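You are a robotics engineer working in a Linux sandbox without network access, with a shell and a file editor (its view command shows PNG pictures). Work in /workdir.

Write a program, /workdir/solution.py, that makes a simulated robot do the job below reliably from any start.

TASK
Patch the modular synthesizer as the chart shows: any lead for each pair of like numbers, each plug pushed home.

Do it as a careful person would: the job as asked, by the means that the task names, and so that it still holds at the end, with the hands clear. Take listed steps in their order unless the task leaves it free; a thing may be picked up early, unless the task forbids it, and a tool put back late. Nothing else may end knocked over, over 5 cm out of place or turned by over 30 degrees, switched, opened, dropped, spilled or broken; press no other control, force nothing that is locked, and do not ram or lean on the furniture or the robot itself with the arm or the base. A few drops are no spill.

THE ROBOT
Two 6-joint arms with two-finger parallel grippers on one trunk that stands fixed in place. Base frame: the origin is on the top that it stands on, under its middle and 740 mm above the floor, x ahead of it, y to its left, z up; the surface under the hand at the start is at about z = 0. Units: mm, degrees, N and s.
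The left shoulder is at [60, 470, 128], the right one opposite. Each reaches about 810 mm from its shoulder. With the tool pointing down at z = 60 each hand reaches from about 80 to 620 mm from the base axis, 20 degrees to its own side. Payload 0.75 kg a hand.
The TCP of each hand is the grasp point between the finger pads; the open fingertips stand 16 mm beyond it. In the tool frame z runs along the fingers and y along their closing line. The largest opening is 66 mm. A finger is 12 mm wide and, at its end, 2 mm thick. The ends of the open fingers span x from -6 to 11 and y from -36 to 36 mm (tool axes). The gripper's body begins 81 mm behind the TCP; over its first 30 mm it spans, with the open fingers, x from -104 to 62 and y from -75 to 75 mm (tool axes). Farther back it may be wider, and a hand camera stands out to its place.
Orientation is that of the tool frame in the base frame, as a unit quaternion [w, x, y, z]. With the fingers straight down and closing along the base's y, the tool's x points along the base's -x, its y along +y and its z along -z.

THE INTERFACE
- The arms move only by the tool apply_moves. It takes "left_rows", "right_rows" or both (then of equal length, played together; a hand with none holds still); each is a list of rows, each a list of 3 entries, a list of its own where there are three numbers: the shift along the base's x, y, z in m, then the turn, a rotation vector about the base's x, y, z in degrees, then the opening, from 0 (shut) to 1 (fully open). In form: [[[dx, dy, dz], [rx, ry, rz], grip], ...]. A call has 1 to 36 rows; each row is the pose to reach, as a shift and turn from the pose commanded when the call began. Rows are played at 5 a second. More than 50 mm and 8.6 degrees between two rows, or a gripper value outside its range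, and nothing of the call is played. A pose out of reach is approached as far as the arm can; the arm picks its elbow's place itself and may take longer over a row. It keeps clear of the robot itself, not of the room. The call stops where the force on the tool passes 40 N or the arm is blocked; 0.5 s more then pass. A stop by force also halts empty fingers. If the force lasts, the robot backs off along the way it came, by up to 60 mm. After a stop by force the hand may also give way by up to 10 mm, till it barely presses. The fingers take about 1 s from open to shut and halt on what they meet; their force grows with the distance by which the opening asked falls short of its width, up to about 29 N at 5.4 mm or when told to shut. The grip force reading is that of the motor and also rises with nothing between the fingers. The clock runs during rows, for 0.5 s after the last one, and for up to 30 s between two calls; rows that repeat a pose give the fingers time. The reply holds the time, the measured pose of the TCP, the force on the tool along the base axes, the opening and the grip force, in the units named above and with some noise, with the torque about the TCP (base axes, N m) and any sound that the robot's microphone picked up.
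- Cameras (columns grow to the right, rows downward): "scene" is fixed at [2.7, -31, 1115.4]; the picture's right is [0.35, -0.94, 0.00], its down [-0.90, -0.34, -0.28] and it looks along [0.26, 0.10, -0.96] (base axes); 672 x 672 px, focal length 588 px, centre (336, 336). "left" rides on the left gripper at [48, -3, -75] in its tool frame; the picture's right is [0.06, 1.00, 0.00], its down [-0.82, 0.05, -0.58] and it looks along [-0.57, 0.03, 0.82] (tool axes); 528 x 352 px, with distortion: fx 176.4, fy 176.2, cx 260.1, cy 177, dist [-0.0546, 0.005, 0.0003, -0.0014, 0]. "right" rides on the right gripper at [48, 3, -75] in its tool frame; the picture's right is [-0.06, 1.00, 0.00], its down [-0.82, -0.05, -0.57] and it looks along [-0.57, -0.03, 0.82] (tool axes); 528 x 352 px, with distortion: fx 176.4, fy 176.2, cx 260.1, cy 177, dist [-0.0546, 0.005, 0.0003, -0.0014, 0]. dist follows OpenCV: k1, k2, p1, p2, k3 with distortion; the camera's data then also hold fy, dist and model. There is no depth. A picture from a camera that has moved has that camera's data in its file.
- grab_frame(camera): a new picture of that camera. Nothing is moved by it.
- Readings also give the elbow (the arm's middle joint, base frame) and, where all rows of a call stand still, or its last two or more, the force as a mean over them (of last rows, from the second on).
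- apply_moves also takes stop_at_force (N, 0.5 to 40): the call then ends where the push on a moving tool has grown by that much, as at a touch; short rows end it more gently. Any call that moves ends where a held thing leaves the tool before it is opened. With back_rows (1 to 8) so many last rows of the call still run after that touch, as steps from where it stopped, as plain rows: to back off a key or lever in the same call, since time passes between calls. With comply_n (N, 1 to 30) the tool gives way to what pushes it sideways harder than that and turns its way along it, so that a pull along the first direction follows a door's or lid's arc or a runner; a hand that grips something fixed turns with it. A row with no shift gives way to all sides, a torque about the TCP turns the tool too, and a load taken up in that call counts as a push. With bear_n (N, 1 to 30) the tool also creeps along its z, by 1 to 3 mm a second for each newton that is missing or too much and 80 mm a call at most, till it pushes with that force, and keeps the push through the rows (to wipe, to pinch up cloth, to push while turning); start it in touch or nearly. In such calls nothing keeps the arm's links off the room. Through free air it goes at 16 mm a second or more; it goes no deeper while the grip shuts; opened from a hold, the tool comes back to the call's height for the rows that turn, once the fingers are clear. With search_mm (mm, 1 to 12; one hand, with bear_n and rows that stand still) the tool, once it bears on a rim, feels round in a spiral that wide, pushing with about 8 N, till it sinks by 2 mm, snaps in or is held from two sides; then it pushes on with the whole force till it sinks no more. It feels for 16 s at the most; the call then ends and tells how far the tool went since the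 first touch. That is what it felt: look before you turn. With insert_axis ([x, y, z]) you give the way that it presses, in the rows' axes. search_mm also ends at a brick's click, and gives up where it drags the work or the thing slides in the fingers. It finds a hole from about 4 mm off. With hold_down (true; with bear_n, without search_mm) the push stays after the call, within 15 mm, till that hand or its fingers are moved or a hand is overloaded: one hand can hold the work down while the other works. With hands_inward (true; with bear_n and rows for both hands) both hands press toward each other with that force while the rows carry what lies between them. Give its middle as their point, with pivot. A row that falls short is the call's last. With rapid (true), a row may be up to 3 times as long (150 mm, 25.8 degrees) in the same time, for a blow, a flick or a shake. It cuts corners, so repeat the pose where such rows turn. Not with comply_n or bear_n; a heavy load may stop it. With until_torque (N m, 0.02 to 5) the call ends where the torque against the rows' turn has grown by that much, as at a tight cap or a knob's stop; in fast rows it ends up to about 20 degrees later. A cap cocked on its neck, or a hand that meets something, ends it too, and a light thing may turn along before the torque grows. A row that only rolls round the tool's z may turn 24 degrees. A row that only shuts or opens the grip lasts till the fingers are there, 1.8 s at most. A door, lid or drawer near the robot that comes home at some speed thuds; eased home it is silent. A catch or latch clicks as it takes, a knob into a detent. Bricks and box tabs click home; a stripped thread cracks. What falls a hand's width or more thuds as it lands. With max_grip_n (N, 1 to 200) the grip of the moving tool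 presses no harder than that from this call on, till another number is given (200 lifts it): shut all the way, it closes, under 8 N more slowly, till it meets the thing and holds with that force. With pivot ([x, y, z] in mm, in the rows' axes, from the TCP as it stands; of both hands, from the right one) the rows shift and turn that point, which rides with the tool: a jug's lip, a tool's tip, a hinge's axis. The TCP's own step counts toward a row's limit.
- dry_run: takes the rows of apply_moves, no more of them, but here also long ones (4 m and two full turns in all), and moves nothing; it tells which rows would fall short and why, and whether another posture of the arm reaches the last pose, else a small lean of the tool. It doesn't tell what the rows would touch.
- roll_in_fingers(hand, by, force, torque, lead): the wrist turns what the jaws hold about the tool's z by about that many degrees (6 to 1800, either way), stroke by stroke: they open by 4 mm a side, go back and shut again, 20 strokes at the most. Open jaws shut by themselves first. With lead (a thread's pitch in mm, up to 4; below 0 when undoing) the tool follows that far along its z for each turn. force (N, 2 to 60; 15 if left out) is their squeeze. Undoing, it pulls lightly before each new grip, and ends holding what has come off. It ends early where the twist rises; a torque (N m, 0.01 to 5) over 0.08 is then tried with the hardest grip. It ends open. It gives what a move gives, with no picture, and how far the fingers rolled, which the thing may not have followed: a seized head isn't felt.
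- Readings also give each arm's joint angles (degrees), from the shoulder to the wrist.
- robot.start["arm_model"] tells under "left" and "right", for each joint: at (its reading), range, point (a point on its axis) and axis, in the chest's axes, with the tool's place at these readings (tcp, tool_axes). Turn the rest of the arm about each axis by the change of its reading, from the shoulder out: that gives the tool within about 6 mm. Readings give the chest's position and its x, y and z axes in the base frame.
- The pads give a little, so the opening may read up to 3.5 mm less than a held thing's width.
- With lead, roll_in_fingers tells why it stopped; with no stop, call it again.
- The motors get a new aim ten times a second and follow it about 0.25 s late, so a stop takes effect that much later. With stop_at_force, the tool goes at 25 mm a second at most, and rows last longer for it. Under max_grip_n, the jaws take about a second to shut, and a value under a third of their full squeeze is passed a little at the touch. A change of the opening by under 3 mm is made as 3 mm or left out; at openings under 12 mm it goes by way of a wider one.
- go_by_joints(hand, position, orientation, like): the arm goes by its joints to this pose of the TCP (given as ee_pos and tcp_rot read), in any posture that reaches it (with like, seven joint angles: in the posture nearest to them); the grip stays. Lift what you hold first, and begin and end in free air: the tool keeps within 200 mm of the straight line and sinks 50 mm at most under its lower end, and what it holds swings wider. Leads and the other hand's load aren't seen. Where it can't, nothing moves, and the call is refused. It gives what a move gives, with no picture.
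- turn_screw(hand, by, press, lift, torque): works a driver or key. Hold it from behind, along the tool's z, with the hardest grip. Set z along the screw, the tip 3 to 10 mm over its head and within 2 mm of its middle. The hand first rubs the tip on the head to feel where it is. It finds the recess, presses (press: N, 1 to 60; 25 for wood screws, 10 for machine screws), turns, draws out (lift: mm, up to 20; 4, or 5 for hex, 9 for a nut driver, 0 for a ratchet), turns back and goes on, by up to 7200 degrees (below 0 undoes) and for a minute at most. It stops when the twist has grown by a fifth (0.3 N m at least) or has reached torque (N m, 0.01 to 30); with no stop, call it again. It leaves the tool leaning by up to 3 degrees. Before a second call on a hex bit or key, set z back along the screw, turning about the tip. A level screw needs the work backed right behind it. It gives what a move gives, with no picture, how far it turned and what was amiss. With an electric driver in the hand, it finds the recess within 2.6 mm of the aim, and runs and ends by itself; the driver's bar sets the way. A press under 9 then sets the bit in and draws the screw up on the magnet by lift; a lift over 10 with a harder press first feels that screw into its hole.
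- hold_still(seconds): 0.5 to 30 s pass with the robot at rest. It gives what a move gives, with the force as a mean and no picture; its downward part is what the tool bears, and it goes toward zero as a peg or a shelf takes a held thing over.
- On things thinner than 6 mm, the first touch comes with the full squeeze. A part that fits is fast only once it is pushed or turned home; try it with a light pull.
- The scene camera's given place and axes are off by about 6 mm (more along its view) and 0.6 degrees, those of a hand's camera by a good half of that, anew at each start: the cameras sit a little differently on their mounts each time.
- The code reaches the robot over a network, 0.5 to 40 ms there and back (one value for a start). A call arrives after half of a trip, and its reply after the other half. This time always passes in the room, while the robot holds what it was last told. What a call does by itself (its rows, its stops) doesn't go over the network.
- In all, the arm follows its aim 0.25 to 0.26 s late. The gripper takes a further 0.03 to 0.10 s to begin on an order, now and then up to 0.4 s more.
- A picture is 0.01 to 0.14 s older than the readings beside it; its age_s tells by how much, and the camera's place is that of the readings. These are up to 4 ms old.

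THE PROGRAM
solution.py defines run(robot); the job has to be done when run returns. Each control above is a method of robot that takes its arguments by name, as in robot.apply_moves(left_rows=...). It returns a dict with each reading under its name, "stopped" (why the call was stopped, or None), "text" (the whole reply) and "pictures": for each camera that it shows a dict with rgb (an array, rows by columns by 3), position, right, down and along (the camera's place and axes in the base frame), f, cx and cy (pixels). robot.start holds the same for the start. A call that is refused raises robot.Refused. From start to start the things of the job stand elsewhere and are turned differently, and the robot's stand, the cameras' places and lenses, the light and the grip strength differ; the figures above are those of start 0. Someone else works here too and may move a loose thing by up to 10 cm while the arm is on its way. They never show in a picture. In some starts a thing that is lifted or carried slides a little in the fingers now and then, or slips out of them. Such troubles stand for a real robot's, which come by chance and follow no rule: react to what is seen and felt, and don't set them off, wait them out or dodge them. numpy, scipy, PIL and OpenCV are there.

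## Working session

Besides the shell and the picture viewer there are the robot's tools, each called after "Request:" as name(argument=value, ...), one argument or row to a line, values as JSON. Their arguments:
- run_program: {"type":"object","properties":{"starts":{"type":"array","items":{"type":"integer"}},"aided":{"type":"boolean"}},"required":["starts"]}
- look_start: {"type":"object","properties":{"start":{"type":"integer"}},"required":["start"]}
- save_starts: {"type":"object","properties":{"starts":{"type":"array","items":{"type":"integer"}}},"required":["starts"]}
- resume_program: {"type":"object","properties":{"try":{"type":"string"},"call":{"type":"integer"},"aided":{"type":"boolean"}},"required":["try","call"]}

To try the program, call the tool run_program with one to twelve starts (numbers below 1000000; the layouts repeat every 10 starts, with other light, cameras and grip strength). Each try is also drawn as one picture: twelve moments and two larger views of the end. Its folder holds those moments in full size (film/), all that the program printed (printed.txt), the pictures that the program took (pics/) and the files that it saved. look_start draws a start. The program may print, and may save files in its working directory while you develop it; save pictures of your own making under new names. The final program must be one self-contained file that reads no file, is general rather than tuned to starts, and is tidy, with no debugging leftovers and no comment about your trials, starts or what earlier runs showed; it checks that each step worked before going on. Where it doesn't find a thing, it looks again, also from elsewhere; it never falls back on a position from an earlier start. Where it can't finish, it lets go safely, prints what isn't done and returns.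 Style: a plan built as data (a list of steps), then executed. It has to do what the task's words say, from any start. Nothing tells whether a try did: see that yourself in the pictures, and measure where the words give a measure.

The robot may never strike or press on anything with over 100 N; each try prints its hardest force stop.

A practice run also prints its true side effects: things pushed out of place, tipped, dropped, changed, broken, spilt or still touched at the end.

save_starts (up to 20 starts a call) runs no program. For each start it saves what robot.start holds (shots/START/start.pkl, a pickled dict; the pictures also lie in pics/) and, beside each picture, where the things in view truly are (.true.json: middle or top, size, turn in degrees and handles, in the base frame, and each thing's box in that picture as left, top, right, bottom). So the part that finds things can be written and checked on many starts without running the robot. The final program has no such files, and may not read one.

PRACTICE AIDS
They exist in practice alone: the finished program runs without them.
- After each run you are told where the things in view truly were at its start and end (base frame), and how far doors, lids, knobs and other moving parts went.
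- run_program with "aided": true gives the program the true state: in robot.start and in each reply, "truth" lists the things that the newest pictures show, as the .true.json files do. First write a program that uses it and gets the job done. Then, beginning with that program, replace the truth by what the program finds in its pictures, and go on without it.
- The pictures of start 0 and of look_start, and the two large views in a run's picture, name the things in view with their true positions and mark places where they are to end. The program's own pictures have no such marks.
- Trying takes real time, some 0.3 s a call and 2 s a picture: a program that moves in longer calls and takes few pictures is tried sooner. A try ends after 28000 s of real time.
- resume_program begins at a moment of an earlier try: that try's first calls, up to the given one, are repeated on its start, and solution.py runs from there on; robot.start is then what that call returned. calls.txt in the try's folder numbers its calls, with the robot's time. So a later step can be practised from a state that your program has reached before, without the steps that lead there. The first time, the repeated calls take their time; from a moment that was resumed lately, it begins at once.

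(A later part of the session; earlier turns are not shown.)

```bash
cd /workdir && cat src/05_dev.py src/10_geometry.py src/20_arm.py
```

```text
import pickle, time, sys
_T = {'log': [], 'pics': [], 'notes': {}, 't0': time.time()}
def _fmt(a):
    import numpy as np
    if hasattr(a, 'side') and hasattr(a, 'reply'):
        return f"{a.side} t={a.reply['time']:.1f} at {np.round(a.station(),1).tolist()} F {a.force.tolist()} w {a.width}"
    if isinstance(a, np.ndarray): return str(np.round(a, 2).tolist())
    if isinstance(a, (float, np.floating)): return f'{a:.2f}'
    return str(a)
def trace(*a):
    line = ' '.join(_fmt(x) for x in a)
    if a[0] == 'play':
        _T['calls'] = _T.get('calls', 0) + (a[1].reply is not _T.get('reply'))
        _T['reply'] = a[1].reply
        extra = [l for l in a[1].reply['text'].split('\n') if not l.startswith(('left_', 'right_', 'chest', 'time', 'stops so far')) and 'joints allow' not in l]
        line = f"  #{_T['calls']} " + line + (' !! ' + ' | '.join(extra) if extra else '')
    _T['log'].append(line)
def keep(picture, arm):
    import copy
    _T['calls'] = _T.get('calls', 0) + 1
    picture.n = len(_T['pics'])
    _T['pics'].append(dict(rgb=picture.rgb, lens=picture.lens, dist=picture.dist, p=picture.frame.p, axes=picture.frame.axes, q=picture.q, side=picture.side,
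        width=picture.width, raw=(picture.raw.p, picture.raw.axes), tool=(arm.pose.p, arm.pose.axes), who=sys._getframe(2).f_code.co_name, call=_T['calls'], truth=_T.get('truth')))
    _T['log'].append(f"  #{_T['calls']} pic {picture.n} {picture.side} {_T['pics'][-1]['who']}")
def note(k, v):
    _T['notes'].setdefault(k, []).append(v)
def dump():
    import cv2
    open('trace.txt', 'w').write('\n'.join(_T['log']) + '\n')
    pics = [dict(p, rgb=cv2.imencode('.png', p['rgb'])[1]) for p in _T['pics']]
    pickle.dump(dict(pics=pics, notes=_T['notes']), open('log.pkl', 'wb'))
def _pack(x):
    import numpy as np
    n = type(x).__name__
    if n == 'Arm': return ('@arm', x.side)
    if n in ('Frame', 'Plug'): return ('@' + n, _pack(x.__dict__))
    if isinstance(x, np.ndarray): return ('@arr', x.tolist(), str(x.dtype))
    if isinstance(x, dict): return ('@dict', [(_pack(k), _pack(v)) for k, v in x.items()])
    if isinstance(x, (list, tuple, set)): return ('@' + n, [_pack(v) for v in x])
    return x.item() if isinstance(x, np.generic) else x
def _unpack(x, job):
    import numpy as np
    if not isinstance(x, tuple): return x
    k = x[0][1:]
    if k == 'arm': return job.arms[x[1]]
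    if k in ('Frame', 'Plug'):
        o = globals()[k].__new__(globals()[k]); o.__dict__.update(_unpack(x[1], job)); return o
    if k == 'arr': return np.array(x[1], x[2])
    if k == 'dict': return {_unpack(a, job): _unpack(b, job) for a, b in x[1]}
    return {'list': list, 'tuple': tuple, 'set': set}[k](_unpack(v, job) for v in x[1])
def snap(job, label):
    d = {k: v for k, v in job.__dict__.items() if k not in ('robot', 'arms', 'sightings') and not callable(v)}
    arms = {s: (a.model.errors, a.command, a.opening) for s, a in job.arms.items()}
    note('snap', (_T.get('calls', 0), label, _pack((d, arms))))
    trace('SNAP', _T.get('calls', 0), label)
def restore(robot):
    robot.start = {**robot.start, **_START}
    job = Job(robot)
    d, arms = _unpack(_SNAP[2], job)
    job.__dict__.update(d)
    for s, (e, c, o) in arms.items():
        job.arms[s].model.errors, job.arms[s].command, job.arms[s].opening = e, c, o
    _T['calls'] = _SNAP[0]
    return job
def note_start(robot):
    import numpy as np
    def plain(x):
        return {k: plain(v) for k, v in x.items()} if isinstance(x, dict) else np.asarray(x).tolist()
    st = robot.start
    note('start', {'arm_model': plain(st['arm_model']), 'pictures': {s: plain(dict(st['pictures'][s], rgb=[[[0, 0, 0]]])) for s in ('left', 'right')}})
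def watch(job, n=3):
    if not _T.get('watch'): return
    out = []
    for i in range(n):
        r = job.robot.hold_still(seconds=0.85); _T['calls'] += 1
        out.append([t['centre'] for t in r['truth'] if 'plug' in t['name'] and t['centre'][2] > 90])
    trace('watch', out)
def scene(job):
    job.robot.grab_frame(camera='scene'); _T['calls'] += 1
def truly(plug, arm=None):
    import numpy as np
    truth = arm.reply.get('truth') if arm else _T.get('truth')
    near = [t for t in truth or [] if 'plug' in t['name'] and np.linalg.norm(t['centre'] - plug.at(2)) < 20]
    return 'T ' + ' '.join(f"{t['name'][:3]} {np.round(t['centre'] - plug.at(2)).astype(int).tolist()} z{t['centre'][2]:.0f} tilt {t.get('tilt')}/{np.degrees(np.arccos(-plug.axis[2])):.0f}" for t in near) if near else ''
import collections
import copy
import functools
import itertools
import time

import cv2
import numpy as np
from scipy import ndimage as ndi
from scipy.optimize import least_squares
from scipy.spatial.transform import Rotation

SIDES = {'left': 1, 'right': -1}
UP = np.array([0.0, 0.0, 1.0])


class Setback(Exception):
    """A step did not work."""


# ---------------------------------------------------------------- geometry

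def unit(v):
    v = np.asarray(v, float)
    return v / np.maximum(np.linalg.norm(v, axis=-1, keepdims=True), 1e-9)


def norm(v):
    return np.linalg.norm(v, axis=-1)


def wrap(degrees):
    return (degrees + 180) % 360 - 180


def bearing(v):
    return np.degrees(np.arctan2(v[..., 1], v[..., 0]))


def level(degrees):
    """The level unit vector with that bearing."""
    return spin(2, degrees)[..., 0]


def spin(axis, degrees):
    """Rotation matrices about axis 0, 1 or 2."""
    a = np.radians(degrees)
    i, j = (axis + 1) % 3, (axis + 2) % 3
    m = np.zeros(np.shape(a) + (3, 3))
    m[..., axis, axis] = 1
    m[..., i, i] = m[..., j, j] = np.cos(a)
    m[..., j, i] = np.sin(a)
    m[..., i, j] = -m[..., j, i]
    return m


def turn(vector):
    return Rotation.from_rotvec(vector, degrees=True).as_matrix()


def turn_vector(matrix):
    return Rotation.from_matrix(matrix).as_rotvec(degrees=True)


def attitude(heading, tilt, bank=0.0):
    """Tool axes: the fingers lean by tilt from straight down toward the heading; the camera is on the other side."""
    return spin(2, heading) @ spin(0, bank) @ spin(1, 180 - np.asarray(tilt))


def angles_of(axes):
    """Heading, tilt and bank of tool axes."""
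    heading, bank, pitch = Rotation.from_matrix(axes).as_euler('ZXY', degrees=True)
    return np.array([heading, wrap(180 - pitch), bank])


def grid(xs, ys, z=0.0):
    x, y = np.meshgrid(xs, ys, indexing='ij')
    return np.dstack([x, y, np.full(x.shape, z)])


def peak(score):
    """Place (between the samples) and height of a map's maximum; None if that lies on the border."""
    i, j = np.unravel_index(score.argmax(), score.shape)
    if not (0 < i < score.shape[0] - 1 and 0 < j < score.shape[1] - 1):
        return None
    shift = [0.5 * (a - c) / min(a - 2 * b + c, -1e-9) for a, b, c in (score[i - 1:i + 2, j], score[i, j - 1:j + 2])]
    return np.array([i, j]) + shift, score[i, j]


def tone_of(rgb):
    """A colour as lightness and two hues, such that light and shade count for little."""
    return np.log(np.asarray(rgb, np.float32) + 18) @ np.float32([[0.2, 0.7, 0.4], [0.2, -0.7, 0.4], [0.2, 0, -0.8]])


class Frame:
    """A place with axes; or a stack of them."""

    def __init__(self, p, axes):
        self.p, self.axes = np.array(p, float), np.array(axes, float)

    def out(self, points):
        return np.asarray(points, float) @ self.axes.T + self.p

    def into(self, points):
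        return (np.asarray(points, float) - self.p) @ self.axes

    def __matmul__(self, other):
        return Frame(self.p + self.axes @ other.p, self.axes @ other.axes)

    def inverse(self):
        return Frame(-self.p @ self.axes, self.axes.T)

    def shifted(self, by):
        return Frame(self.p + by, self.axes)


def pose_at(station):
    """The tool's pose at a station: x, y, z, heading, tilt and bank."""
    station = np.asarray(station, float)
    return Frame(station[..., :3], attitude(*station[..., 3:].T))


def station_for(place, point, heading, tilt, bank=0.0):
    """The station that puts a point of the tool at a place."""
    return np.r_[place - attitude(heading, tilt, bank) @ point, heading, tilt, bank]


class Picture:
    """A picture with its lens and the place of its camera."""

    def __init__(self, data):
        self.rgb = np.asarray(data['rgb'])
        u, _, vt = np.linalg.svd(np.array([data['right'], data['down'], data['along']], float).T)
        self.frame = Frame(data['position'], u @ vt)
        self.lens = np.array([[data['f'], 0, data['cx']], [0, data.get('fy', data['f']), data['cy']], [0, 0, 1.0]])
        self.dist = np.array(data.get('dist', np.zeros(5)), float)

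    def placed(self, frame):
        other = copy.copy(self)
        other.frame = frame
        return other

    def image_of(self, local):
        """Pixels of points given in the camera's own axes."""
        z = np.maximum(local[..., 2], 1e-3)
        x, y = local[..., 0] / z, local[..., 1] / z
        k1, k2, p1, p2, k3 = self.dist
        r = x * x + y * y
        g = 1 + r * (k1 + r * (k2 + r * k3))
        u = x * g + 2 * p1 * x * y + p2 * (r + 2 * x * x)
        v = y * g + p1 * (r + 2 * y * y) + 2 * p2 * x * y
        return np.stack([u * self.lens[0, 0] + self.lens[0, 2], v * self.lens[1, 1] + self.lens[1, 2]], -1)

    def pixel(self, points):
        return self.image_of(self.frame.into(points))

    def shows(self, points, margin=1):
        uv = self.pixel(points)
        return ((uv > margin) & (uv < np.array(self.rgb.shape[1::-1]) - 1 - margin)).all(-1)

    def ray(self, uv):
        uv = np.asarray(uv, float)
        flat = cv2.undistortPointsIter(uv.reshape(-1, 1, 2), self.lens, self.dist, None, None, (3, 40, 1e-6))[:, 0]
        return unit(np.c_[flat, np.ones(len(flat))] @ self.frame.axes.T).reshape(uv.shape[:-1] + (3,))

    def on_level(self, uv, z):
        d = self.ray(uv)
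        return self.frame.p + d * ((z - self.frame.p[2]) / d[..., 2:3])

    def sample(self, points, image=None, how=cv2.INTER_LINEAR):
        """What the picture, or an image of its size, shows at a two-dimensional array of points."""
        uv = np.clip(self.pixel(points), -1e4, 1e4).astype(np.float32)
        return cv2.remap(self.rgb if image is None else image, uv[..., 0], uv[..., 1], how)

    def tones(self):
        """The picture in tones."""
        return tone_of(cv2.GaussianBlur(self.rgb.astype(np.float32), (0, 0), 0.6))


# ---------------------------------------------------------------- the arms

FULL_OPENING = 66.0
FRICTION = np.array([0.19, 0.58, 0.43, 0.10, 0.10, 0.25])    # degrees by which each joint trails its command
SAG = np.array([0.0, 0.14, 0.15, 0.45, 0.2, 0.0])            # degrees that each motor gives for each N m
FLEX = np.array([0.0, 0.02, -0.05, -0.17, -0.14, 0.0])       # the same between motor and link
GIVE = np.array([0.64, 0.28, 0.26, 0.98, 0.5, 1.0])          # degrees of command that raise 1 N m against a stop
MASSES = (0.8, 0.85, 0.85)                                   # upper arm, forearm and hand, kg
ROOM = 85.0                                                  # how far an upper arm may lean out toward the walls
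STILL = 0.05                                                 # a joint that turns less counts as standing
SHOULDER, WRIST = 1, [3, 4]
ERROR_SIZES = np.array([3, 1, 1, 5, 4, 4] + [4] * 3 + [0.5] * 3 + [2, 2, 1] + [0.3, 0.3, 0.1], float)


class Model:
    """An arm's kinematics, as its motors tell them and as they truly are.

    errors holds what is found by looking: six joint offsets, and shift and turn of the camera and of the base.
    """

    def __init__(self, start, side):
        model = start['arm_model'][side]
        points = np.array(model['point'], float)
        self.shoulder = points[1] + np.round(start['chest position'])
        self.sign = float(np.sign(model['axis'][0][2]))
        upper = spin(2, -self.sign * model['at'][0]) @ (points[3] - points[1])
        self.upper = norm(upper)
        self.crank = np.degrees(np.arctan2(upper[0], upper[2])) - model['at'][1]
        self.fore = norm(points[5] - points[3])
        self.hand = norm(model['tcp'] - points[5])
        self.limits = np.delete(np.array(model['range'], float), 2, axis=0).T + [[4], [-4]]
        self.limits[0, [2, 4]] = self.crank + 18, 9.0    # neither elbow nor wrist quite straight
        self.errors = np.zeros(len(ERROR_SIZES))
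        self.mount = self.forward(np.delete(model['at'], 2)).inverse() @ Picture(start['pictures'][side]).frame

    def links(self, q):
        """Axes after each joint, and the places of elbow, wrist and TCP."""
        axes, now = [], np.eye(3)
        for j, (axis, sign) in enumerate(zip((2, 1, 1, 2, 1, 2), (self.sign, 1, 1, self.sign, 1, self.sign))):
            now = now @ spin(axis, sign * q[..., j])
            axes.append(now)
        elbow = self.shoulder + axes[1] @ spin(1, self.crank)[:, 2] * self.upper
        wrist = elbow + axes[2][..., 2] * self.fore
        return axes, elbow, wrist, wrist + now[..., 2] * self.hand

    def forward(self, q):
        axes, _, _, tcp = self.links(q)
        return Frame(tcp, axes[-1])

    def load(self, q):
        """The torque of the arm's weight on each joint."""
        axes, elbow, wrist, tcp = self.links(q)
        centres = (0.3 * self.shoulder + 0.7 * elbow, 0.45 * elbow + 0.55 * wrist, 0.48 * wrist + 0.52 * tcp)
        joints = ((1, 0, self.shoulder, axes[1][..., 1]), (2, 1, elbow, axes[2][..., 1]),
                  (3, 2, wrist, self.sign * axes[3][..., 2]), (4, 2, wrist, axes[4][..., 1]))
        torque = np.zeros(q.shape)
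        for j, first, at, axis in joints:
            lever = sum(m * (c - at) for m, c in zip(MASSES[first:], centres[first:])) * 9.81e-3
            torque[..., j] = lever[..., 0] * axis[..., 1] - lever[..., 1] * axis[..., 0]
        return torque

    def inverse(self, pose):
        """Joint angles for a pose; not numbers where it is too far."""
        w = pose.p - pose.axes[..., 2] * self.hand - self.shoulder
        d = np.where(norm(w) < self.upper + self.fore, np.maximum(norm(w), 30), np.nan)
        bend = np.degrees(np.arccos((d * d - self.upper ** 2 - self.fore ** 2) / (2 * self.upper * self.fore)))
        lift = np.degrees(np.arctan2(norm(w[..., :2]), w[..., 2])
                          - np.arccos((d * d + self.upper ** 2 - self.fore ** 2) / (2 * d * self.upper)))
        m = np.swapaxes(spin(2, bearing(w)) @ spin(1, lift + bend), -1, -2) @ pose.axes
        return np.stack([self.sign * bearing(w), lift - self.crank, bend + self.crank, self.sign * bearing(m[..., 2]),
                         np.degrees(np.arccos(np.clip(m[..., 2, 2], -1, 1))),
                         self.sign * np.degrees(np.arctan2(m[..., 2, 1], -m[..., 2, 0]))], -1)

    def base(self):
        axes, foot = turn(self.errors[15:18]), self.shoulder * [1, 1, 0]
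        return Frame(foot + self.errors[12:15] - axes @ foot, axes)

    def true_pose(self, q):
        pose, base = self.forward(q + self.errors[:6] + FLEX * self.load(q)), self.base()
        return Frame(base.out(pose.p), base.axes @ pose.axes)

    def joints_for(self, pose):
        """The readings at which the tool truly has that pose."""
        base = self.base()
        q = self.inverse(Frame(base.into(pose.p), base.axes.T @ pose.axes)) - self.errors[:6]
        return q - FLEX * self.load(q)

    def camera(self):
        """The camera in the tool's frame."""
        return Frame(self.mount.p + self.errors[6:9], turn(self.errors[9:12]) @ self.mount.axes)

    def margins(self, q):
        """How far joint angles are within their limits, and the upper arm within the room that it has."""
        lean = self.links(q)[0][1][..., 1, 2:] * self.upper * np.sign(self.shoulder[1])
        return np.concatenate([q - self.limits[0], self.limits[1] - q, (ROOM - lean) / 5], -1)

    def admits(self, pose):
        return bool((self.margins(self.joints_for(pose)) > 0).all())

    def allows(self, q):
        """Whether a path of joint angles stays within the limits, or at least gets no further beyond them."""
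        margins = self.margins(q)
        return bool((margins > np.fmin(margins[0] - 1, 0)).all())

    def levers(self, q, point):
        """The torque on each joint for each newton along x, y and z at a point of the tool."""
        poses = self.forward(q + np.vstack([np.zeros(6), 0.01 * np.eye(6)]))
        places = poses.p + poses.axes @ point
        return (places[1:] - places[0]) / np.radians(0.01) / 1000


class Arm:
    """Moves one arm to true poses, making up for the sag and the friction of its joints."""

    def __init__(self, robot, side):
        self.robot, self.side, self.sense = robot, side, SIDES[side]
        self.model = Model(robot.start, side)
        self.read(robot.start)
        self.command = self.resting(self.q)
        self.opening = self.width

    def read(self, reply):
        """Take in a reply; the finely read TCP sharpens the coarsely read joint angles."""
        self.reply = reply
        q = np.delete(np.array(reply[self.side + '_joint angles'], float), 2)
        places = self.model.forward(q + np.vstack([np.zeros(6), 0.01 * np.eye(6)])).p
        slope = (places[1:] - places[0]) / 0.01
        self.q = q + slope @ np.linalg.solve(slope.T @ slope + np.eye(3), reply[self.side + '_ee_pos'] - places[0])
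        self.width = float(reply[self.side + '_grip_width'])
        self.force = np.array(reply.get(self.side + '_mean force', reply[self.side + '_force']), float)

    @property
    def pose(self):
        return self.model.true_pose(self.q)

    def rows(self, commands):
        now, then = self.model.forward(self.command), self.model.forward(np.array(commands))
        grip = float(np.clip(self.opening / FULL_OPENING, 0, 1))
        turns = turn_vector(then.axes @ now.axes.T)
        return {self.side + '_rows': [[((p - now.p) / 1000).tolist(), w.tolist(), grip] for p, w in zip(then.p, turns)]}

    def played(self, reply, lag):
        """Take in the reply to a move. A joint that has moved freely trails its command by the lag that was meant."""
        before = self.q
        self.read(reply)
        rest = self.resting(self.q)
        trace('play', self, self.command - rest)    #DEV
        if reply['stopped']:
            self.command = rest
        elif lag is not None:
            standing = np.abs(self.q - before) < STILL
            self.command = rest + np.where(standing, np.clip(self.command - rest, -FRICTION, FRICTION), lag)

    def play(self, commands, lag=None):
        perform({self: commands}, {self: lag})

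    def strides(self, commands):
        """How long each step between commands is, in rows."""
        poses = self.model.forward(commands)
        turns = turn_vector(poses.axes[1:] @ np.swapaxes(poses.axes[:-1], 1, 2))
        return np.maximum(norm(np.diff(poses.p, axis=0)) / 49, norm(turns) / 8.4)

    def resting(self, q):
        """The command under which the joints would stand at q if they had no friction."""
        return q - SAG * self.model.load(q)

    def lags(self, path):
        """How far the command has to lead, for each step of a path of joint angles."""
        lags = [np.clip(self.command - self.resting(self.q), -FRICTION, FRICTION)]
        for step in np.diff(path, axis=0):
            lags.append(lags[-1] + (FRICTION * np.sign(step) - lags[-1]) * np.minimum(np.abs(step) / STILL, 1))
        return np.array(lags[1:])

    def route(self, stations, counts=None):
        """Joint angles, row by row, through stations (x, y, z, heading, tilt, bank); None if the arm can't.

        The hand goes straight where it can; elsewhere the joints turn evenly.
        """
        counts = row_counts(stations) if counts is None else counts
        path = self.model.joints_for(pose_at(stations[:1]))
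        for a, b, n in zip(stations, stations[1:], counts):
            straight = self.model.joints_for(pose_at(np.linspace(a, b, n + 1)))
            for leg in (straight, np.linspace(straight[0], straight[-1], n + 1)):
                if (self.model.allows(np.vstack([path[:1], leg])) and np.abs(np.diff(leg, axis=0)).max() < 25
                        and self.model.true_pose(leg).p[:, 2].min() > min(a[2], b[2]) - 15):
                    path = np.vstack([path, leg[1:]])
                    break
            else:
                return None
        return path

    def station(self, pose=None):
        """A pose as a station. Headings are counted within half a turn of the way that the arm points."""
        pose = self.pose if pose is None else pose
        angles = angles_of(pose.axes)
        outward = bearing(pose.p - pose.axes[:, 2] * self.model.hand - self.model.shoulder)
        return np.r_[pose.p, outward + wrap(angles[0] - outward), angles[1:]]

    def reaches(self, *stations):
        return self.route([self.station(), *stations]) is not None

    def may(self, *stations):
        """Whether the robot, which keeps clear of itself, would go all the way."""
        q = self.route([self.station(), *stations])
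        reply = self.robot.dry_run(**self.rows(q[::-(len(q) // 12 + 1)][::-1]))
        _T['calls'] += 1    #DEV
        return 'fall short' not in reply['text']

    def go(self, *stations, **manner):
        travel({self: stations}, **manner)

    def settle(self, station, within):
        """Go gently to a station, and again if the hand comes to rest too far off it."""
        for _ in range(4):
            self.go(station, pace=0.5, rest=2)
            trace('settle', self.pose.p - station[:3])    #DEV
            if norm(self.pose.p - station[:3]) < within:
                break

    def nudge(self, step):
        """Turn some joints a little; the others are left where their friction holds them best."""
        lag = FRICTION * np.sign(step)
        self.play([self.resting(self.q + step) + lag] * 2, lag)

    def slopes(self, point):
        """How far a point of the tool truly moves for each degree of each joint."""
        poses = self.model.true_pose(self.q + np.vstack([np.zeros(6), 0.01 * np.eye(6)]))
        places = poses.p + poses.axes @ point
        return (places[1:] - places[0]) / 0.01

    def landing(self, point, height):
        """Where a point of the tool comes to that height if the shoulder alone lowers it."""
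        here, way = self.pose.out(point), self.slopes(point)[SHOULDER]
        return here + way * (height - here[2]) / way[2]

    def lower(self, point, by):
        self.nudge(np.eye(6)[SHOULDER] * -by / self.slopes(point)[SHOULDER, 2])

    def feel_down(self, point, lowest, force):
        """Lower a point of the tool bit by bit, till it is that low or bears with that force."""
        for _ in range(9):
            if self.pose.out(point)[2] < lowest or self.force[2] > force:
                break
            self.lower(point, 1.8)

    def take_aim(self, point, target, clearance, within):
        """Turn the wrist till a point of the tool, when lowered, will land on the target."""
        for _ in range(7):
            miss = self.landing(point, target[2]) - target
            trace('aim', miss[:2], self.pose.out(point)[2] - target[2])    #DEV
            if norm(miss) < within:
                break
            slopes, step = self.slopes(point), np.zeros(6)
            shifts = (slopes[WRIST] - np.outer(slopes[WRIST, 2] / slopes[SHOULDER, 2], slopes[SHOULDER]))[:, :2]
            step[WRIST] = -np.linalg.solve(shifts @ shifts.T + 0.1 * np.eye(2), shifts @ miss[:2])
            short = target[2] + clearance - (self.pose.out(point) + step @ slopes)[2]
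            step[SHOULDER] = (short + 1.5) / slopes[SHOULDER, 2] if short > 0 else 0
            self.nudge(step)

    def press(self, pose, point, forces):
        """Held up at about that pose, bear through a point of the tool on what holds it, with a force for each row."""
        q = self.model.joints_for(pose)
        self.play(self.resting(q) + GIVE * (forces @ self.model.levers(q, point).T))

    def grip(self, opening):
        """Ease the joints and move the fingers."""
        self.opening = opening
        self.play([self.resting(self.q)] * 2)

    def look(self):
        """A new picture from this hand, placed where the camera truly is."""
        reply = self.robot.grab_frame(camera=self.side)
        _T['truth'] = reply.get('truth')    #DEV
        picture = Picture(reply['pictures'][self.side])
        picture.q, picture.side, picture.width, picture.tool = self.q, self.side, self.width, self.pose
        picture.raw = picture.frame    #DEV
        picture.frame = self.pose @ self.model.camera()
        keep(picture, self)    #DEV
        return picture


def row_counts(stations, pace=1.0):
    """How many rows each leg between stations takes."""
    legs = np.diff(np.array(stations, float), axis=0)
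    return np.ceil(np.maximum(norm(legs[:, :3]) / 36, norm(legs[:, 3:]) / 6.5) / pace + 1e-6).astype(int)


def perform(commands, lags):
    """Play equally many joint commands for each arm, in as many rows and calls as that takes."""
    paths = {arm: np.vstack([arm.command, own]) for arm, own in commands.items()}
    splits = np.max([arm.strides(path) for arm, path in paths.items()], axis=0).astype(int) + 1
    paths = {arm: np.vstack([np.linspace(a, b, n + 1)[1:] for a, b, n in zip(path, path[1:], splits)])
             for arm, path in paths.items()}
    for part in np.array_split(np.arange(splits.sum()), (splits.sum() + 35) // 36):
        rows = {name: value for arm, path in paths.items() for name, value in arm.rows(path[part]).items()}
        reply = next(iter(paths)).robot.apply_moves(**rows)
        for arm, path in paths.items():
            arm.command = path[part[-1]]
        if reply['stopped']:
            break
    for arm in paths:
        arm.played(reply, lags[arm])
    return reply


def travel(ways, pace=1.0, rest=0):
    """Move arms through free air together, each through its own stations."""
    ways = {arm: [arm.station(), *stations] for arm, stations in ways.items()}
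    counts = np.max([row_counts(stations, pace) for stations in ways.values()], axis=0)
    commands, lags = {}, {}
    for arm, stations in ways.items():
        q = arm.route(stations, counts)
        if q is None:
            trace('no route', arm.side, np.array(stations))    #DEV
            raise Setback(f'the {arm.side} arm does not reach')
        q = np.pad(q, ((0, rest), (0, 0)), 'edge')
        lead = arm.lags(q)
        commands[arm], lags[arm] = arm.resting(q[1:]) + lead, lead[-1]
    reply = perform(commands, lags)
    if reply['stopped'] or any(norm(stations[-1][:3] - arm.pose.p) > 30 for arm, stations in ways.items()):
        raise Setback('an arm was held up')
```

```bash
cd /workdir && sed -n 268,410p src/70_job.py
```

```text
            self.held[arm] = Plug(plug.centre * [1, 0, 1], plug.axis * [1, 0, 1], plug.tone)
        else:
            arm.grip(opening)

    def take_lead(self, _):
        """Take a free lead by a plug. If no plug lies so that it can be taken, a lead is laid out anew."""
        for _ in range(4):
            if self.held or self.search(BY_PLUG):
                return
            arm = self.search(BY_CORD)
            if arm is None:
                break
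            self.lay_out(arm)
            scene(self)    #DEV
        raise Setback('no free lead is to be had')

    # ------------------------------------------------------------ a plug for each hand

    def hanging_place(self, arm):
        """Where this hand takes a hanging plug."""
        return np.array([165.0, -50.0 * arm.sense, self.panel.p[2] + 105])

    def aloft(self, arm):
        """The station from which the far plug of the lead in this hand hangs at the other hand's hanging place."""
        heading = -INWARD * arm.sense
        return station_for(self.hanging_place(self.other(arm)) - spin(2, heading) @ HANG, HOLD, heading, 35)

    def beside(self, arm, place, ahead, aside, above, tilt=HOLD_TILT):
        """A station near a hanging plug."""
        heading = -INWARD * arm.sense
        return station_for(place + spin(2, heading) @ [ahead, aside * arm.sense, above], HOLD, heading, tilt)

    def calm(self, arm, place):
        """Put the shut fingers in the way of the lead that swings about there, and draw them back gently."""
        def poke(*depths):
            return [self.beside(arm, place, depth, 0, 45, 66) for depth in depths]

        arm.opening = 0
        arm.go(*poke(-60, 30), rest=8)
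        arm.go(*poke(*np.arange(27, -25, -3.0), -45))
        arm.opening = FULL_OPENING

    def watch(self, arm, station, near, reach):
        """A view of the plug that hangs about there, as the mean over one swing, or None; and how far it swings."""
        arm.go(station, rest=3)
        pictures = []
        for pause in (0, SWING_TIME / 3, SWING_TIME / 3):
            time.sleep(pause)
            pictures.append(arm.look())
        eye = pictures[0].frame.p
        seen = [plug for plug in (hanging_plug(picture, near, self.tone, reach) for picture in pictures) if plug]
        note('hang', ([p.n for p in pictures], near, self.tone))    #DEV
        if len(seen) < 2:
            return None, np.inf
        places = eye + unit([plug.centre - eye for plug in seen]) * norm(near - eye)
        mean = Plug(places.mean(0), np.mean([plug.axis for plug in seen], axis=0), seen[0].tone)
        return (eye, mean), norm(places - mean.centre).max()

    def find_hanging(self, arm):
        """Bring the hanging plug to rest at this hand's hanging place, and measure from two sides where it is."""
        holder, place = self.other(arm), self.hanging_place(arm)
        for back, allowed in ((46, 3), (56, 3), (70, 4), (46, 6), (56, 6)):
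            if not holds_plug(holder):
                raise Setback('the lead has slipped out')
            self.calm(arm, place)
            front, swing = self.watch(arm, self.beside(arm, place, -back, 0, 70), place, back)
            side, other_swing = self.watch(arm, self.beside(arm, place, -back, 70, 80), front[1].centre if front else place, back)
            holder.read(arm.reply)
            if not (front and side):
                continue
            plug, doubt = triangulate([front, side])
            trace('hangs', plug.centre - place, np.degrees(plug.axis @ spin(2, -INWARD * arm.sense))[:2], swing, other_swing, doubt, truly(plug))    #DEV
            better = holder.station() + np.r_[place - plug.centre, 0, 0, 0]
            if doubt > 3 or norm((better - self.aloft(holder))[:3]) > 90:
                continue
            if norm(plug.centre - place) > 28:
                holder.go(better, pace=0.4)
            elif max(swing, other_swing) < allowed:
                return plug
        raise Setback('no plug is seen hanging still')

    def ways_to_hanging(self, arm, plug):
        """Ways to take a hanging plug. A steep hand is banked, so that its bracket passes beside the cord."""
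        for share, inward in itertools.product((1, 0.5), (INWARD, 45, 30, 75)):
            heading = -inward * arm.sense
            x, y, z = plug.axis @ spin(2, heading)
            tilt, bank = HOLD_TILT + share * np.degrees(np.arcsin(x)), np.degrees(np.arctan2(y, -z))
            tilt, bank = (np.clip(tilt, 47, 88), np.clip(bank, -12, 12)) if tilt > 42 else (max(tilt, 20), np.copysign(22, bank))
            grasp = station_for(plug.at(HOLD_ALONG), HOLD, heading, tilt, bank)
            yield [self.beside(arm, plug.centre, -45, 0, 20), grasp - np.r_[30 * level(heading), 0, 0, 0], grasp]

    def take_hanging(self, arm):
        """Take the hanging plug so that it can be put in upright."""
        plug = self.find_hanging(arm)
        for way in self.ways_to_hanging(arm, plug):
            if arm.reaches(*way, mirrored(arm, HALF_WAY)):
                arm.go(*way[:-1])
                arm.settle(way[-1], 2.0)
                self.take_hold(arm, plug)
                break
        if arm not in self.held:
            raise Setback('the fingers have missed the hanging plug')
        snap(self, 'one')    #DEV
        travel({arm: [mirrored(arm, HALF_WAY)] for arm in self.held})

    def take_other_end(self, _):
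        """Let the lead hang from one hand, and take its far plug with the other."""
        if len(self.held) == 2:
            return
        first, = self.held
        second = self.other(first)
        ready = self.beside(second, self.hanging_place(second), -110, 0, 60)
        if first.pose.p[2] < 400:
            travel({first: [mirrored(first, (290, 250, 380, -40, 10)), mirrored(first, (210, 160, 460, -55, 30)), self.aloft(first)],
                    second: [mirrored(second, PARK), mirrored(second, (230, 170, 230, -30, 15)), ready]})
        else:
            travel({first: [first.station(), self.aloft(first)], second: [second.station() - np.r_[40 * level(ready[3]), 0, 0, 0], ready]})
        self.take_hanging(second)

    def let_hang(self, arm):
        """Let go of this hand's plug, so that it hangs from the other hand."""
        other = self.other(arm)
        travel({arm: [mirrored(arm, HALF_WAY), self.beside(arm, self.hanging_place(arm), 0, 0, 30, 65)],
                other: [mirrored(other, HALF_WAY), self.aloft(other)]})
        arm.grip(FULL_OPENING)
        del self.held[arm]
        arm.go(self.beside(arm, self.hanging_place(arm), -70, 0, 40, 65), pace=0.5)

    def check_holds(self, _):
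        """Let each hand look at the other's plug, and again from elsewhere if one sits badly. That is taken anew."""
        for _ in range(4):
            for shift in ([0, 0, 0], [25, 0, 0]):
                seen = self.look_at_holds(shift)
                badly = [arm for arm, plug in seen.items() if not sits_well(plug)]
                if not badly:
                    self.held = seen
                    snap(self, 'both')    #DEV
                    return
            trace('ANEW', badly[0].side)    #DEV
            self.let_hang(badly[0])
            self.take_other_end(None)
        raise Setback('a plug sits badly in the fingers')
```

```bash
cd /workdir && cat src/50_plugs.py src/60_room.py; cat dev/mock.py mock.sh dev/p12.py mk.sh sm.sh
```

```text
# ---------------------------------------------------------------- seeing plugs

# A plug is measured from the middle of its body: along it toward the tip, and across it.
BODY, RADIUS, TIP, RELIEF = 13.0, 5.0, 27.0, -23.0
CORD_RADIUS = 2.0
ON_PLUG = [[(s, t) for s in (-10, 0, 10)] for t in (0, -3.2, 3.2)] + [[(-17, 0), (-22, 0), (-28, 0)]]
OFF_PLUG = ([[(s, t) for s in (-9, 0, 9)] for t in (-8, 8)]
            + [[(-20, -6.2), (-20, 6.2), (-30, -5.5), (-30, 5.5)], [(18, -4), (18, 4), (20, 0), (25, 0), (31, 0)]])
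PATTERN = np.concatenate(ON_PLUG + OFF_PLUG)
PARTS = np.cumsum([len(part) for part in ON_PLUG + OFF_PLUG])
# The parts of its outline, as points with the way across the edge: body, pin, sleeve and both ends of the body.
OUTLINE = [[(s, side * t, *way) for s, t in part] for side in (-1, 1) for part, way in (
    ([(s, RADIUS) for s in (-11, -7, 0, 5, 7, 9, 11)], (0, 1)), ([(s, 1.8) for s in (16, 19, 22, 24)], (0, 1)),
    ([(s, 5 + s / 10) for s in (-15.5, -18, -21)], (0, 1)), ([(BODY, 3), (BODY, 3.8)], (1, 0)),
    ([(1 - BODY, 1), (1 - BODY, 3.5)], (1, 0)))]
TONE_WEIGHTS = np.float32([[1, 1, 1], [0.06, 1, 1]])    # tones are compared with their lightness, and nearly without


class Plug:
    """Where a plug is, which way it points, its colour, and how plainly it was seen."""

    def __init__(self, centre, axis, tone=None, merit=0.0):
        self.centre, self.axis, self.tone, self.merit = np.array(centre, float), unit(axis), tone, merit

    def at(self, along):
        return self.centre + self.axis * along

    def carried(self, frame):
        return Plug(frame.out(self.centre), frame.axes @ self.axis, self.tone, self.merit)


def in_sight(picture, points):
    """Whether points are in the picture and not behind the fingers."""
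    eye = picture.tool.into(picture.frame.p)
    sight = picture.tool.into(points) - eye
    crossing = eye + sight * (7 - eye[0]) / np.minimum(sight[..., :1], -1e-3)
    return picture.shows(points, 4) & ((crossing[..., 2] > 23) | (np.abs(crossing[..., 1]) < picture.width / 2 - 1))


def likeness(picture, centres, axes):
    """How much the picture looks like a plug at each of those places, and the tone that it would have."""
    across = unit(np.cross(axes, centres - picture.frame.p))
    points = centres[:, None] + axes[..., None, :] * PATTERN[:, :1] + across[:, None] * PATTERN[:, 1:]
    seen = picture.sample(points, picture.tones)
    tone = seen[:, :PARTS[2]].mean(1)
    apart = np.sqrt(np.moveaxis((seen - tone[:, None]) ** 2 @ TONE_WEIGHTS.T, 2, 0))
    contrast = np.median(apart[..., PARTS[3]:], axis=2, keepdims=True)
    same = np.exp(-((apart + 0.02) / (0.7 * contrast + 1e-3)) ** 3)
    middle, one, other, tail, left, right, neck, ahead = (part.mean(2) for part in np.split(same, PARTS[:-1], axis=2))
    merit = middle * one * other * (0.3 + 0.7 * tail) * (1 - 0.7 * left) * (1 - 0.7 * right) * (1 - neck) * (1 - ahead)
    return merit.max(0) * picture.shows(points).all(1), tone


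def cord_likeness(picture, centres, axes):
    """How much the picture looks like a piece of cord with bare table on both sides, and the tone that it would have."""
    across = unit(np.cross(axes, centres - picture.frame.p))
    pattern = grid([0, -10, -6, 6, 10], [-9, -3, 3, 9]).reshape(-1, 3)
    points = centres[:, None] + axes[..., None, :] * pattern[:, 1:2] + across[:, None] * pattern[:, :1]
    cord, table = np.split(picture.sample(points, picture.tones), [4], axis=1)
    standing_out, unrest = (norm((part - table.mean(1, keepdims=True)) * [0.15, 1, 1]) for part in (cord, table))
    merit = np.tanh((standing_out.min(1) - 1.5 * unrest.max(1)).clip(0) / 0.25)
    return merit * picture.shows(points).all(1), cord.mean(1)


def spot(picture, plane, axes, least, judge=likeness):
    """Plugs or pieces of cord with their middles on a plane (a grid of points 2 mm apart), along one of the axes."""
    image = picture.sample(plane, cv2.blur(picture.rgb, (3, 3)))
    odd = (norm(tone_of(image) - tone_of(cv2.medianBlur(image, 21))) > 0.09) & in_sight(picture, plane)
    odd &= np.cumsum(odd).reshape(odd.shape) < 30000
    if not odd.any():
        return []
    merits = np.zeros(odd.shape + (len(axes),), np.float32)
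    merits[odd] = np.array([judge(picture, plane[odd], axis)[0] for axis in axes]).T
    best = merits.max(2)
    tops = (best == ndi.maximum_filter(best, 7)) & (best > least)
    if not tops.any():
        return []
    centres, axes = plane[tops], axes[merits[tops].argmax(1)]
    merit, tone = judge(picture, centres, axes)
    return sorted(map(Plug, centres, axes, tone, merit), key=lambda plug: -plug.merit)


def rim(picture, centre, axis):
    """Points of a plug's outline as that camera sees it, and the way outward at each."""
    sight = centre - picture.frame.p
    across = unit(np.cross(axis, sight))
    points, outward = [], []
    for sign in (-1, 1):
        for along, radius in [(s, RADIUS) for s in (-10, -6, -2, 2, 6, 10)] + [(-18, 3.1), (-21, 2.8)]:
            points.append(centre + axis * along + across * sign * radius)
            outward.append(across * sign)
        for end, t in ((1, 2.6), (1, 3.6), (-1, 4.2)):
            view = unit(sight + axis * end * BODY) @ axis
            bulge = np.sqrt((RADIUS ** 2 - t ** 2) * view ** 2 / (1 - view ** 2))
            points.append(centre + axis * end * (BODY + bulge) + across * sign * t)
            outward.append(axis * end)
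    return np.array(points), np.array(outward)


def fit_plug(pictures, plug, fixed=(0, 0, 0), straightness=(1.0, 1.0, 1.0)):
    """The plug, moved till its outline fits the pictures, but not along the fixed direction; weights tie its axis."""
    steps = np.arange(-3, 3.01, 0.2)
    x = np.zeros(6)
    for reach in (2.5, 1.5, 1.0):
        edges = []
        for picture in pictures:
            centre, axis = plug.centre + x[:3], unit(plug.axis + x[3:])
            points, outward = rim(picture, centre, axis)
            seen = picture.sample(points[:, None] + outward[:, None] * steps[:, None], picture.tones, cv2.INTER_CUBIC)
            apart = norm(seen - likeness(picture, centre[None], axis)[1])
            slope = ndi.gaussian_filter1d(apart, 1.5, axis=1, order=1).clip(0) ** 3 * np.exp(-(steps / reach) ** 4)
            shift = (slope @ steps) / (slope.sum(1) + 1e-12)
            strength = np.cbrt(slope.sum(1))
            edges.append((unit(points + outward * shift[:, None] - picture.frame.p),
                          np.minimum(strength / (np.median(strength) + 1e-9), 1)))

        def residuals(y):
            parts = [0.02 * y[:3], 10 * np.atleast_2d(fixed) @ y[:3], y[3:] * straightness]
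            for picture, (rays, weights) in zip(pictures, edges):
                points, outward = rim(picture, plug.centre + y[:3], unit(plug.axis + y[3:]))
                parts.append(((unit(points - picture.frame.p) - rays) * outward).sum(1) * picture.lens[0, 0] * weights)
            return np.concatenate(parts)

        x = least_squares(residuals, x, loss='soft_l1', f_scale=0.3, x_scale=[1] * 3 + [0.05] * 3, ftol=1e-3).x
    centre, axis = plug.centre + x[:3], unit(plug.axis + x[3:])
    merits, tones = zip(*[likeness(picture, centre[None], axis) for picture in pictures])
    return Plug(centre, axis, tones[-1][0], float(np.mean(merits)))


def lying_plugs(picture, plane, least):
    """The plugs that lie level on a plane."""
    spotted = spot(picture, plane, level(np.arange(0, 360, 12.0)), 0.6 * least)[:14]
    plugs = [fit_plug([picture], plug, UP, (1, 1, 100)) for plug in spotted]
    return [p for p in plugs if p.merit > least and in_sight(picture, np.array([p.at(TIP), p.at(RELIEF)])).all()]


def lying_cords(picture, plane, least):
    """The pieces of cord that lie free on a plane."""
    return spot(picture, plane - (RADIUS - CORD_RADIUS) * UP, level(np.arange(0, 180, 10.0)), least, cord_likeness)


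def hanging_plug(picture, near, tone, reach):
    """The plug of about that tone which hangs within reach of a place; or None."""
    eye = picture.frame.p
    ahead = unit((near - eye) * [1, 1, 0])
    across = np.cross(UP, ahead)
    axes = unit(np.tan(np.radians(np.arange(-56, 57, 7)))[:, None] * across - UP)
    upright = grid(np.arange(-reach, reach, 2.0), np.arange(-reach, reach, 2.0)) @ np.array([UP, across, ahead])
    spotted = [plug for scale in 1.13 ** np.arange(-2, 3)
               for plug in spot(picture, eye + scale * (near - eye) + upright, axes, 0.1)]

    def worth(plug):
        astray = norm(np.cross(unit(plug.centre - eye), near - eye)) / (1.2 * reach)
        unlike = norm((plug.tone - tone)[1:]) / (0.4 + 0.5 * norm(tone[1:]))
        return plug.merit * np.exp(-unlike ** 2 - astray ** 2)

    plugs = [fit_plug([picture], plug, straightness=(8, 8, 8)) for plug in sorted(spotted, key=worth)[-4:]]
    best = max(plugs, key=worth, default=None)
    trace('hanging', *([worth(best), best.merit, best.centre - near] if best else []))    #DEV
    return best if best and worth(best) > 0.2 else None


def match_held(picture, plug, reach, pivot, lean):
    """A held plug, where the picture's edges best follow its outline; all in the holder's frame.

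    It is sought within reach along and across itself, and turned by up to lean degrees about the pivot.
    """
    along, out, angle = (v.reshape(-1, 1) for v in np.meshgrid(*[np.arange(-r, r + 0.1, step) for r, step
                                                                 in zip((*reach, lean), (0.5, 0.5, 2))]))
    axes = turn(angle * pivot) @ plug.axis
    centres = plug.centre + along * axes + out * np.cross(plug.axis, pivot)
    across = unit(np.cross(axes, centres - picture.frame.p))
    points, outward = np.split(np.concatenate(OUTLINE), 2, axis=1)

    def contrast(way):
        one, other = (picture.sample(centres[:, None] + axes[:, None] * p[:, :1] + across[:, None] * p[:, 1:], picture.tones)
                      for p in (points - way, points + way))
        return norm(one - other)

    steep, even = contrast(outward), contrast(outward[:, ::-1])
    edges = steep ** 2 / (steep ** 2 + 12 * even ** 2 + 0.05 ** 2)
    parts = np.split(edges, np.cumsum([len(part) for part in OUTLINE[:-1]]), axis=1)
    merits = np.mean([np.sqrt(part.mean(1)) for part in parts], axis=0) - ((along / 50) ** 2 + (out / 50) ** 2 + (angle / 90) ** 2)[:, 0]
    weights = np.exp((merits - merits.max()) / 0.01)
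    return Plug(weights @ centres / weights.sum(), weights @ axes, plug.tone, merits.max())


def triangulate(views):
    """A hanging plug from views (camera's place, plug) that tell neither its distance nor its lean along the line of sight.

    Also returns how far the views disagree.
    """
    eyes = np.array([eye for eye, _ in views])
    rays = unit([plug.centre - eye for eye, plug in views])
    across = np.eye(3) - rays[:, None] * rays[..., None]
    centre = np.linalg.solve(across.sum(0), np.einsum('nij,nj->i', across, eyes))
    normals = unit(np.cross(rays, [plug.axis for _, plug in views]))
    lean = np.linalg.solve(normals[:, :2].T @ normals[:, :2] + 0.005 * np.eye(2), normals[:, :2].T @ normals[:, 2])
    return Plug(centre, np.r_[lean, -1], views[-1][1].tone), norm(np.cross(rays, centre - eyes)).max()


def clutter(picture, plug):
    """How much of the room that the fingers need on both sides of a lying plug is taken up by other things."""
    frame = Frame(plug.centre, spin(2, bearing(plug.axis)))
    ground = np.median(picture.sample(frame.out(grid(np.arange(-30, 31, 3.0), np.arange(-30, 31, 3.0))), picture.tones), axis=(0, 1))
    room = picture.sample(frame.out(grid(np.arange(-10, 12.0), np.r_[-13:-7.0, 8:14.0])), picture.tones)
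    return float((norm((room - ground)[..., 1:]) > 0.17).mean())


# ---------------------------------------------------------------- keeping clear

def box_points(low, high):
    """Points all over the faces of a box."""
    spans = [np.linspace(a, b, int((b - a) / 18) + 2) for a, b in zip(low, high)]
    points = np.array(list(itertools.product(*spans)))
    return points[((points == low) | (points == high)).any(1)]


# Fingers, rails, motor and the two camera brackets, in the tool's frame.
HAND = np.vstack([box_points((-4, -16, -2), (9, 16, 10)), box_points((-9, -38, -30), (12, 38, -20)),
                  box_points((-14, -62, -65), (14, 62, -45)), box_points((-30, -75, -115), (30, 75, -78)),
                  box_points((-35, -35, -235), (35, 35, -115)), box_points((-104, -26, -135), (-30, 26, -90)),
                  box_points((30, -15, -95), (63, 15, -62))])


def off_case(panel, points):
    """How far points are, at least, from the synthesizer with its knobs."""
    x, y, z = np.moveaxis(panel.into(points), -1, 0)
    return np.max([x - CASE_BACK, CASE_FRONT - x, np.abs(y) - CASE_HALF_WIDTH, z - np.where(x > 45, 18, 4)], axis=0)


def off_chart(chart, points):
    """How far points are, at least, from the chart with its stand."""
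    x, y, z = np.moveaxis(chart.into(points), -1, 0)
    return np.max([x - CHART_LENGTH, np.abs(y) - CHART_HALF_WIDTH, z], axis=0)


def off_robot(points):
    """How far points of the table are from the feet of the robot's pole and arms."""
    x, y = points[..., 0], np.abs(points[..., 1])
    return np.minimum(np.hypot(x, y) - 60, np.maximum(x - 165, 360 - y))
import sys,os; os.environ['OMP_NUM_THREADS']='1'; sys.path.insert(0,'dev')
import dv
from lay import *
import traceback
REAL={k:getattr(dv,k) for k in ('fit_plug','match_held','lying_cords','hanging_plug','measure_jacks','lying_plugs')}
class Mock:
    class Refused(Exception): pass
    def __init__(s,n,slip,seed):
        s.start=pickle.load(open(f'shots/{n}/start.pkl','rb')); s.rng=np.random.default_rng(seed); s.slip=slip
        s.t=0; s.job=None; s.w={k:66. for k in SIDES}; s.room=(99,''); s.gap=(999,'')
        a={k:Arm(s,k) for k in SIDES}; s.m={k:a[k].model for k in SIDES}; s.q={k:a[k].q for k in SIDES}; s.c={k:s.m[k].forward(a[k].command) for k in SIDES}
    def reply(s,**k):
        r=dict(time=s.t,stopped=None,text=''); r.update(k)
        for k in SIDES: r.update({k+'_joint angles':np.insert(s.q[k],2,0),k+'_ee_pos':s.m[k].forward(s.q[k]).p,k+'_grip_width':s.w[k],k+'_force':[0,0,0]})
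        return r
    def apply_moves(s,**rows):
        extra={}; who=[f.name for f in traceback.extract_stack()]; j=s.job; tr={}
        for k in SIDES:
            R=rows.get(k+'_rows')
            if not R: continue
            assert len(R)<=36; m=s.m[k]; c=s.c[k]; n=len(R); qs=[]
            for r in R:
                new=Frame(c.p+1000*np.array(r[0]),turn(r[1])@c.axes)
                assert norm(new.p-s.c[k].p)<=50 and norm(turn_vector(new.axes@s.c[k].axes.T))<=8.6
                s.c[k]=new; q=m.inverse(new); q=q+SAG*m.load(q); s.q[k]=np.clip(s.q[k],q-FRICTION,q+FRICTION); qs.append(s.q[k])
            mm=j.arms[k].model
            if 'bear' in who:
                P=j.arms[k].pose; P.p[2]=j.panel.p[2]+(60 if 'pull_out' in who else 22); s.q[k]=mm.joints_for(P); qs=[s.q[k]]*n
                if s.rng.random()>20*s.slip: extra['heard']='snap'
            P=mm.true_pose(np.array(qs)); tr[k]=P.p[:,None]+HAND@np.swapaxes(P.axes,1,2)
            if not {'plug_in','pull_out'}&set(who): s.room=min(s.room,(j.off_things(tr[k]).min().round(),'/'.join(who[4:-2])))
            g=R[-1][2]*66
            s.w[k]=g if g>0 else (9. if s.w[k]>5 else 0.)
            if s.w[k]==9 and s.rng.random()<s.slip:
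                s.w[k]=0.; extra['stopped']='lost'; trace('SLIP',k,who[4:-2])
                if 9 not in s.w.values() and len(j.plugged)%2==0: s.plugs.append(s.last)
        if j.panel is not None:
            for k in SIDES: tr.setdefault(k,j.arms[k].pose.out(HAND)[None])
            s.gap=min(s.gap,(norm(tr['left'][::3,::3,None]-tr['right'][::3,None,::3]).min().round(),'/'.join(who[4:-2])))
        s.t+=n*.2+.5
        return s.reply(**extra)
    def dry_run(s,**k): return dict(text='')
    def grab_frame(s,camera): return s.reply(pictures=s.start['pictures'])
def trial(n,slip=0,seed=0,real=False):
    J,plugs=layout(n); R=Mock(n,slip,seed); job=R.job=Job(R); dv._T.update(log=[],pics=[],notes={})
    for a in job.arms.values(): a.model.errors[:6]=R.rng.normal(size=6)*[1.5,.5,.5,3,2.5,2.5]
    R.plugs=[]
    for p in plugs:
        if all(norm(p.centre-q.centre)>38 for q in R.plugs): R.plugs.append(p)
    R.plugs=(R.plugs+plugs[1::4])[:10]
    job.panel=J.panel; job.chart=J.chart; job.pairs=snapshot(load('036_start30')[1]).pairs
    def patch(name,f):
        def g(*a,**k):
            if real and R.rng.random()<.1: REAL[name](*a,**k)
            return f(*a,**k)
        setattr(dv,name,g)
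    patch('fit_plug',lambda pics,p,*a,**k:Plug(p.centre,p.axis,np.ones(3),.8))
    patch('match_held',lambda pic,p,reach,*a:Plug(p.centre+(R.rng.random()<10*slip and reach[1]>5)*10*outward(p),p.axis,np.ones(3),.8))
    def lying(pic,plane,least,cord=False):
        out=[Plug(p.at(-120*cord),p.axis,p.tone,.8) for p in R.plugs if norm(plane-p.at(-120*cord)).min()<6 and in_sight(pic,np.array([p.at(TIP-120*cord),p.at(RELIEF-120*cord)])).all()]
        if len(plane)<50 and out:
            R.last=min(R.plugs,key=lambda q:norm(q.at(-120*cord)-plane.mean((0,1)))); R.plugs.remove(R.last)
        return out
    patch('lying_plugs',lying); patch('lying_cords',lambda *a:lying(*a,True))
    def lay(arm):
        Job.lay_out(job,arm); R.plugs.append(Plug([arm.pose.p[0]-90,280*arm.sense,job.table+5],-level(70*arm.sense),np.ones(3))); trace('LAID')
    job.lay_out=lay
    def hang(pic,near,tone,reach): return Plug(job.hanging_place(job.arms[pic.side]),R.lean,np.ones(3),.8)
    R.lean=[0,0,-1] if not slip else np.r_[R.rng.normal(size=2)*.35,-1]
    patch('hanging_plug',hang)
    patch('measure_jacks',lambda pic,panel,reach,among=range(20):(np.array(among),pic.pixel(panel.out(JACKS[list(among)]))))
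    dv.time.sleep=lambda t:None
    if os.path.exists('dev/mock_more.py'): exec(open('dev/mock_more.py').read(),{**globals(),**locals()})
    job.park(); dv._T.update(first=4,job=job); dv.run(R)
    L=dv._T['log']; open('/tmp/mock.txt','w').write('\n'.join(L))
    print(n,seed,'seated',len(job.plugged),'t',round(R.t),'slips',sum(l.startswith('SLIP') for l in L),'laid',L.count('LAID'),'room',*R.room,'gap',*R.gap)
    for l in [l for i,l in enumerate(L) if l.startswith(('no route','END')) or l.startswith('SETBACK') and not any(x.startswith('SLIP') for x in L[i-30:i])][:2]: print('   ',l.replace(' ','')[:220])
if __name__=='__main__':
    for n in sys.argv[3:]: trial(int(n),float(sys.argv[1]),int(sys.argv[2])+int(n),sys.argv[1]=='0.0')
#!/bin/bash
cd /workdir; (python3 dev/mock.py $1 $2 0 1 2 3 4 2>&1 | tail -${3:-14}) & (python3 dev/mock.py $1 $2 5 6 7 8 9 2>&1 | tail -${3:-14}); wait

_run=run
def run(robot):
    global TRIES
    TRIES=5
    try:
        if '_SNAP' in globals():
            job=_T['job']=restore(robot); _T['first']=4
            if _SNAP[1]=='half': _T['first']=4+7*[i for i in range(10) if job.ends_home(i)<2][0]+6
        else: note_start(robot)
        _run(robot)
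    finally: dump()
#!/bin/bash
# mk.sh dev-main...
cd /workdir && cat src/05_dev.py src/[1-7]*.py "$@" > solution.py && python3 -c "import runpy; runpy.run_path('solution.py')"
#!/bin/bash
# sm.sh RUN: one summary per start
for d in /workdir/runs/$1*; do f=$d/trace.txt
echo "== ${d##*/} done $(grep -c 'SNAP.*done' $f) pecks $(grep -c ^peck $f) hangs $(grep -c '^hangs' $f) rock $(grep -cE '^push (21|24|28) ' $f) nosnap $(grep -c '^seated.*False' $f) anew $(grep -c ^ANEW $f) picks $(grep -c '^pick [0-9]' $f) noway $(grep -c '^pick no' $f)"
grep -E '^(SETBACK|END)|!!' $f | grep -v '!! heard: snap$' | sed -E 's/ play .*!!//' | cut -c1-${2:-150} | uniq -c | cut -c6- | head -${3:-12}; done
```

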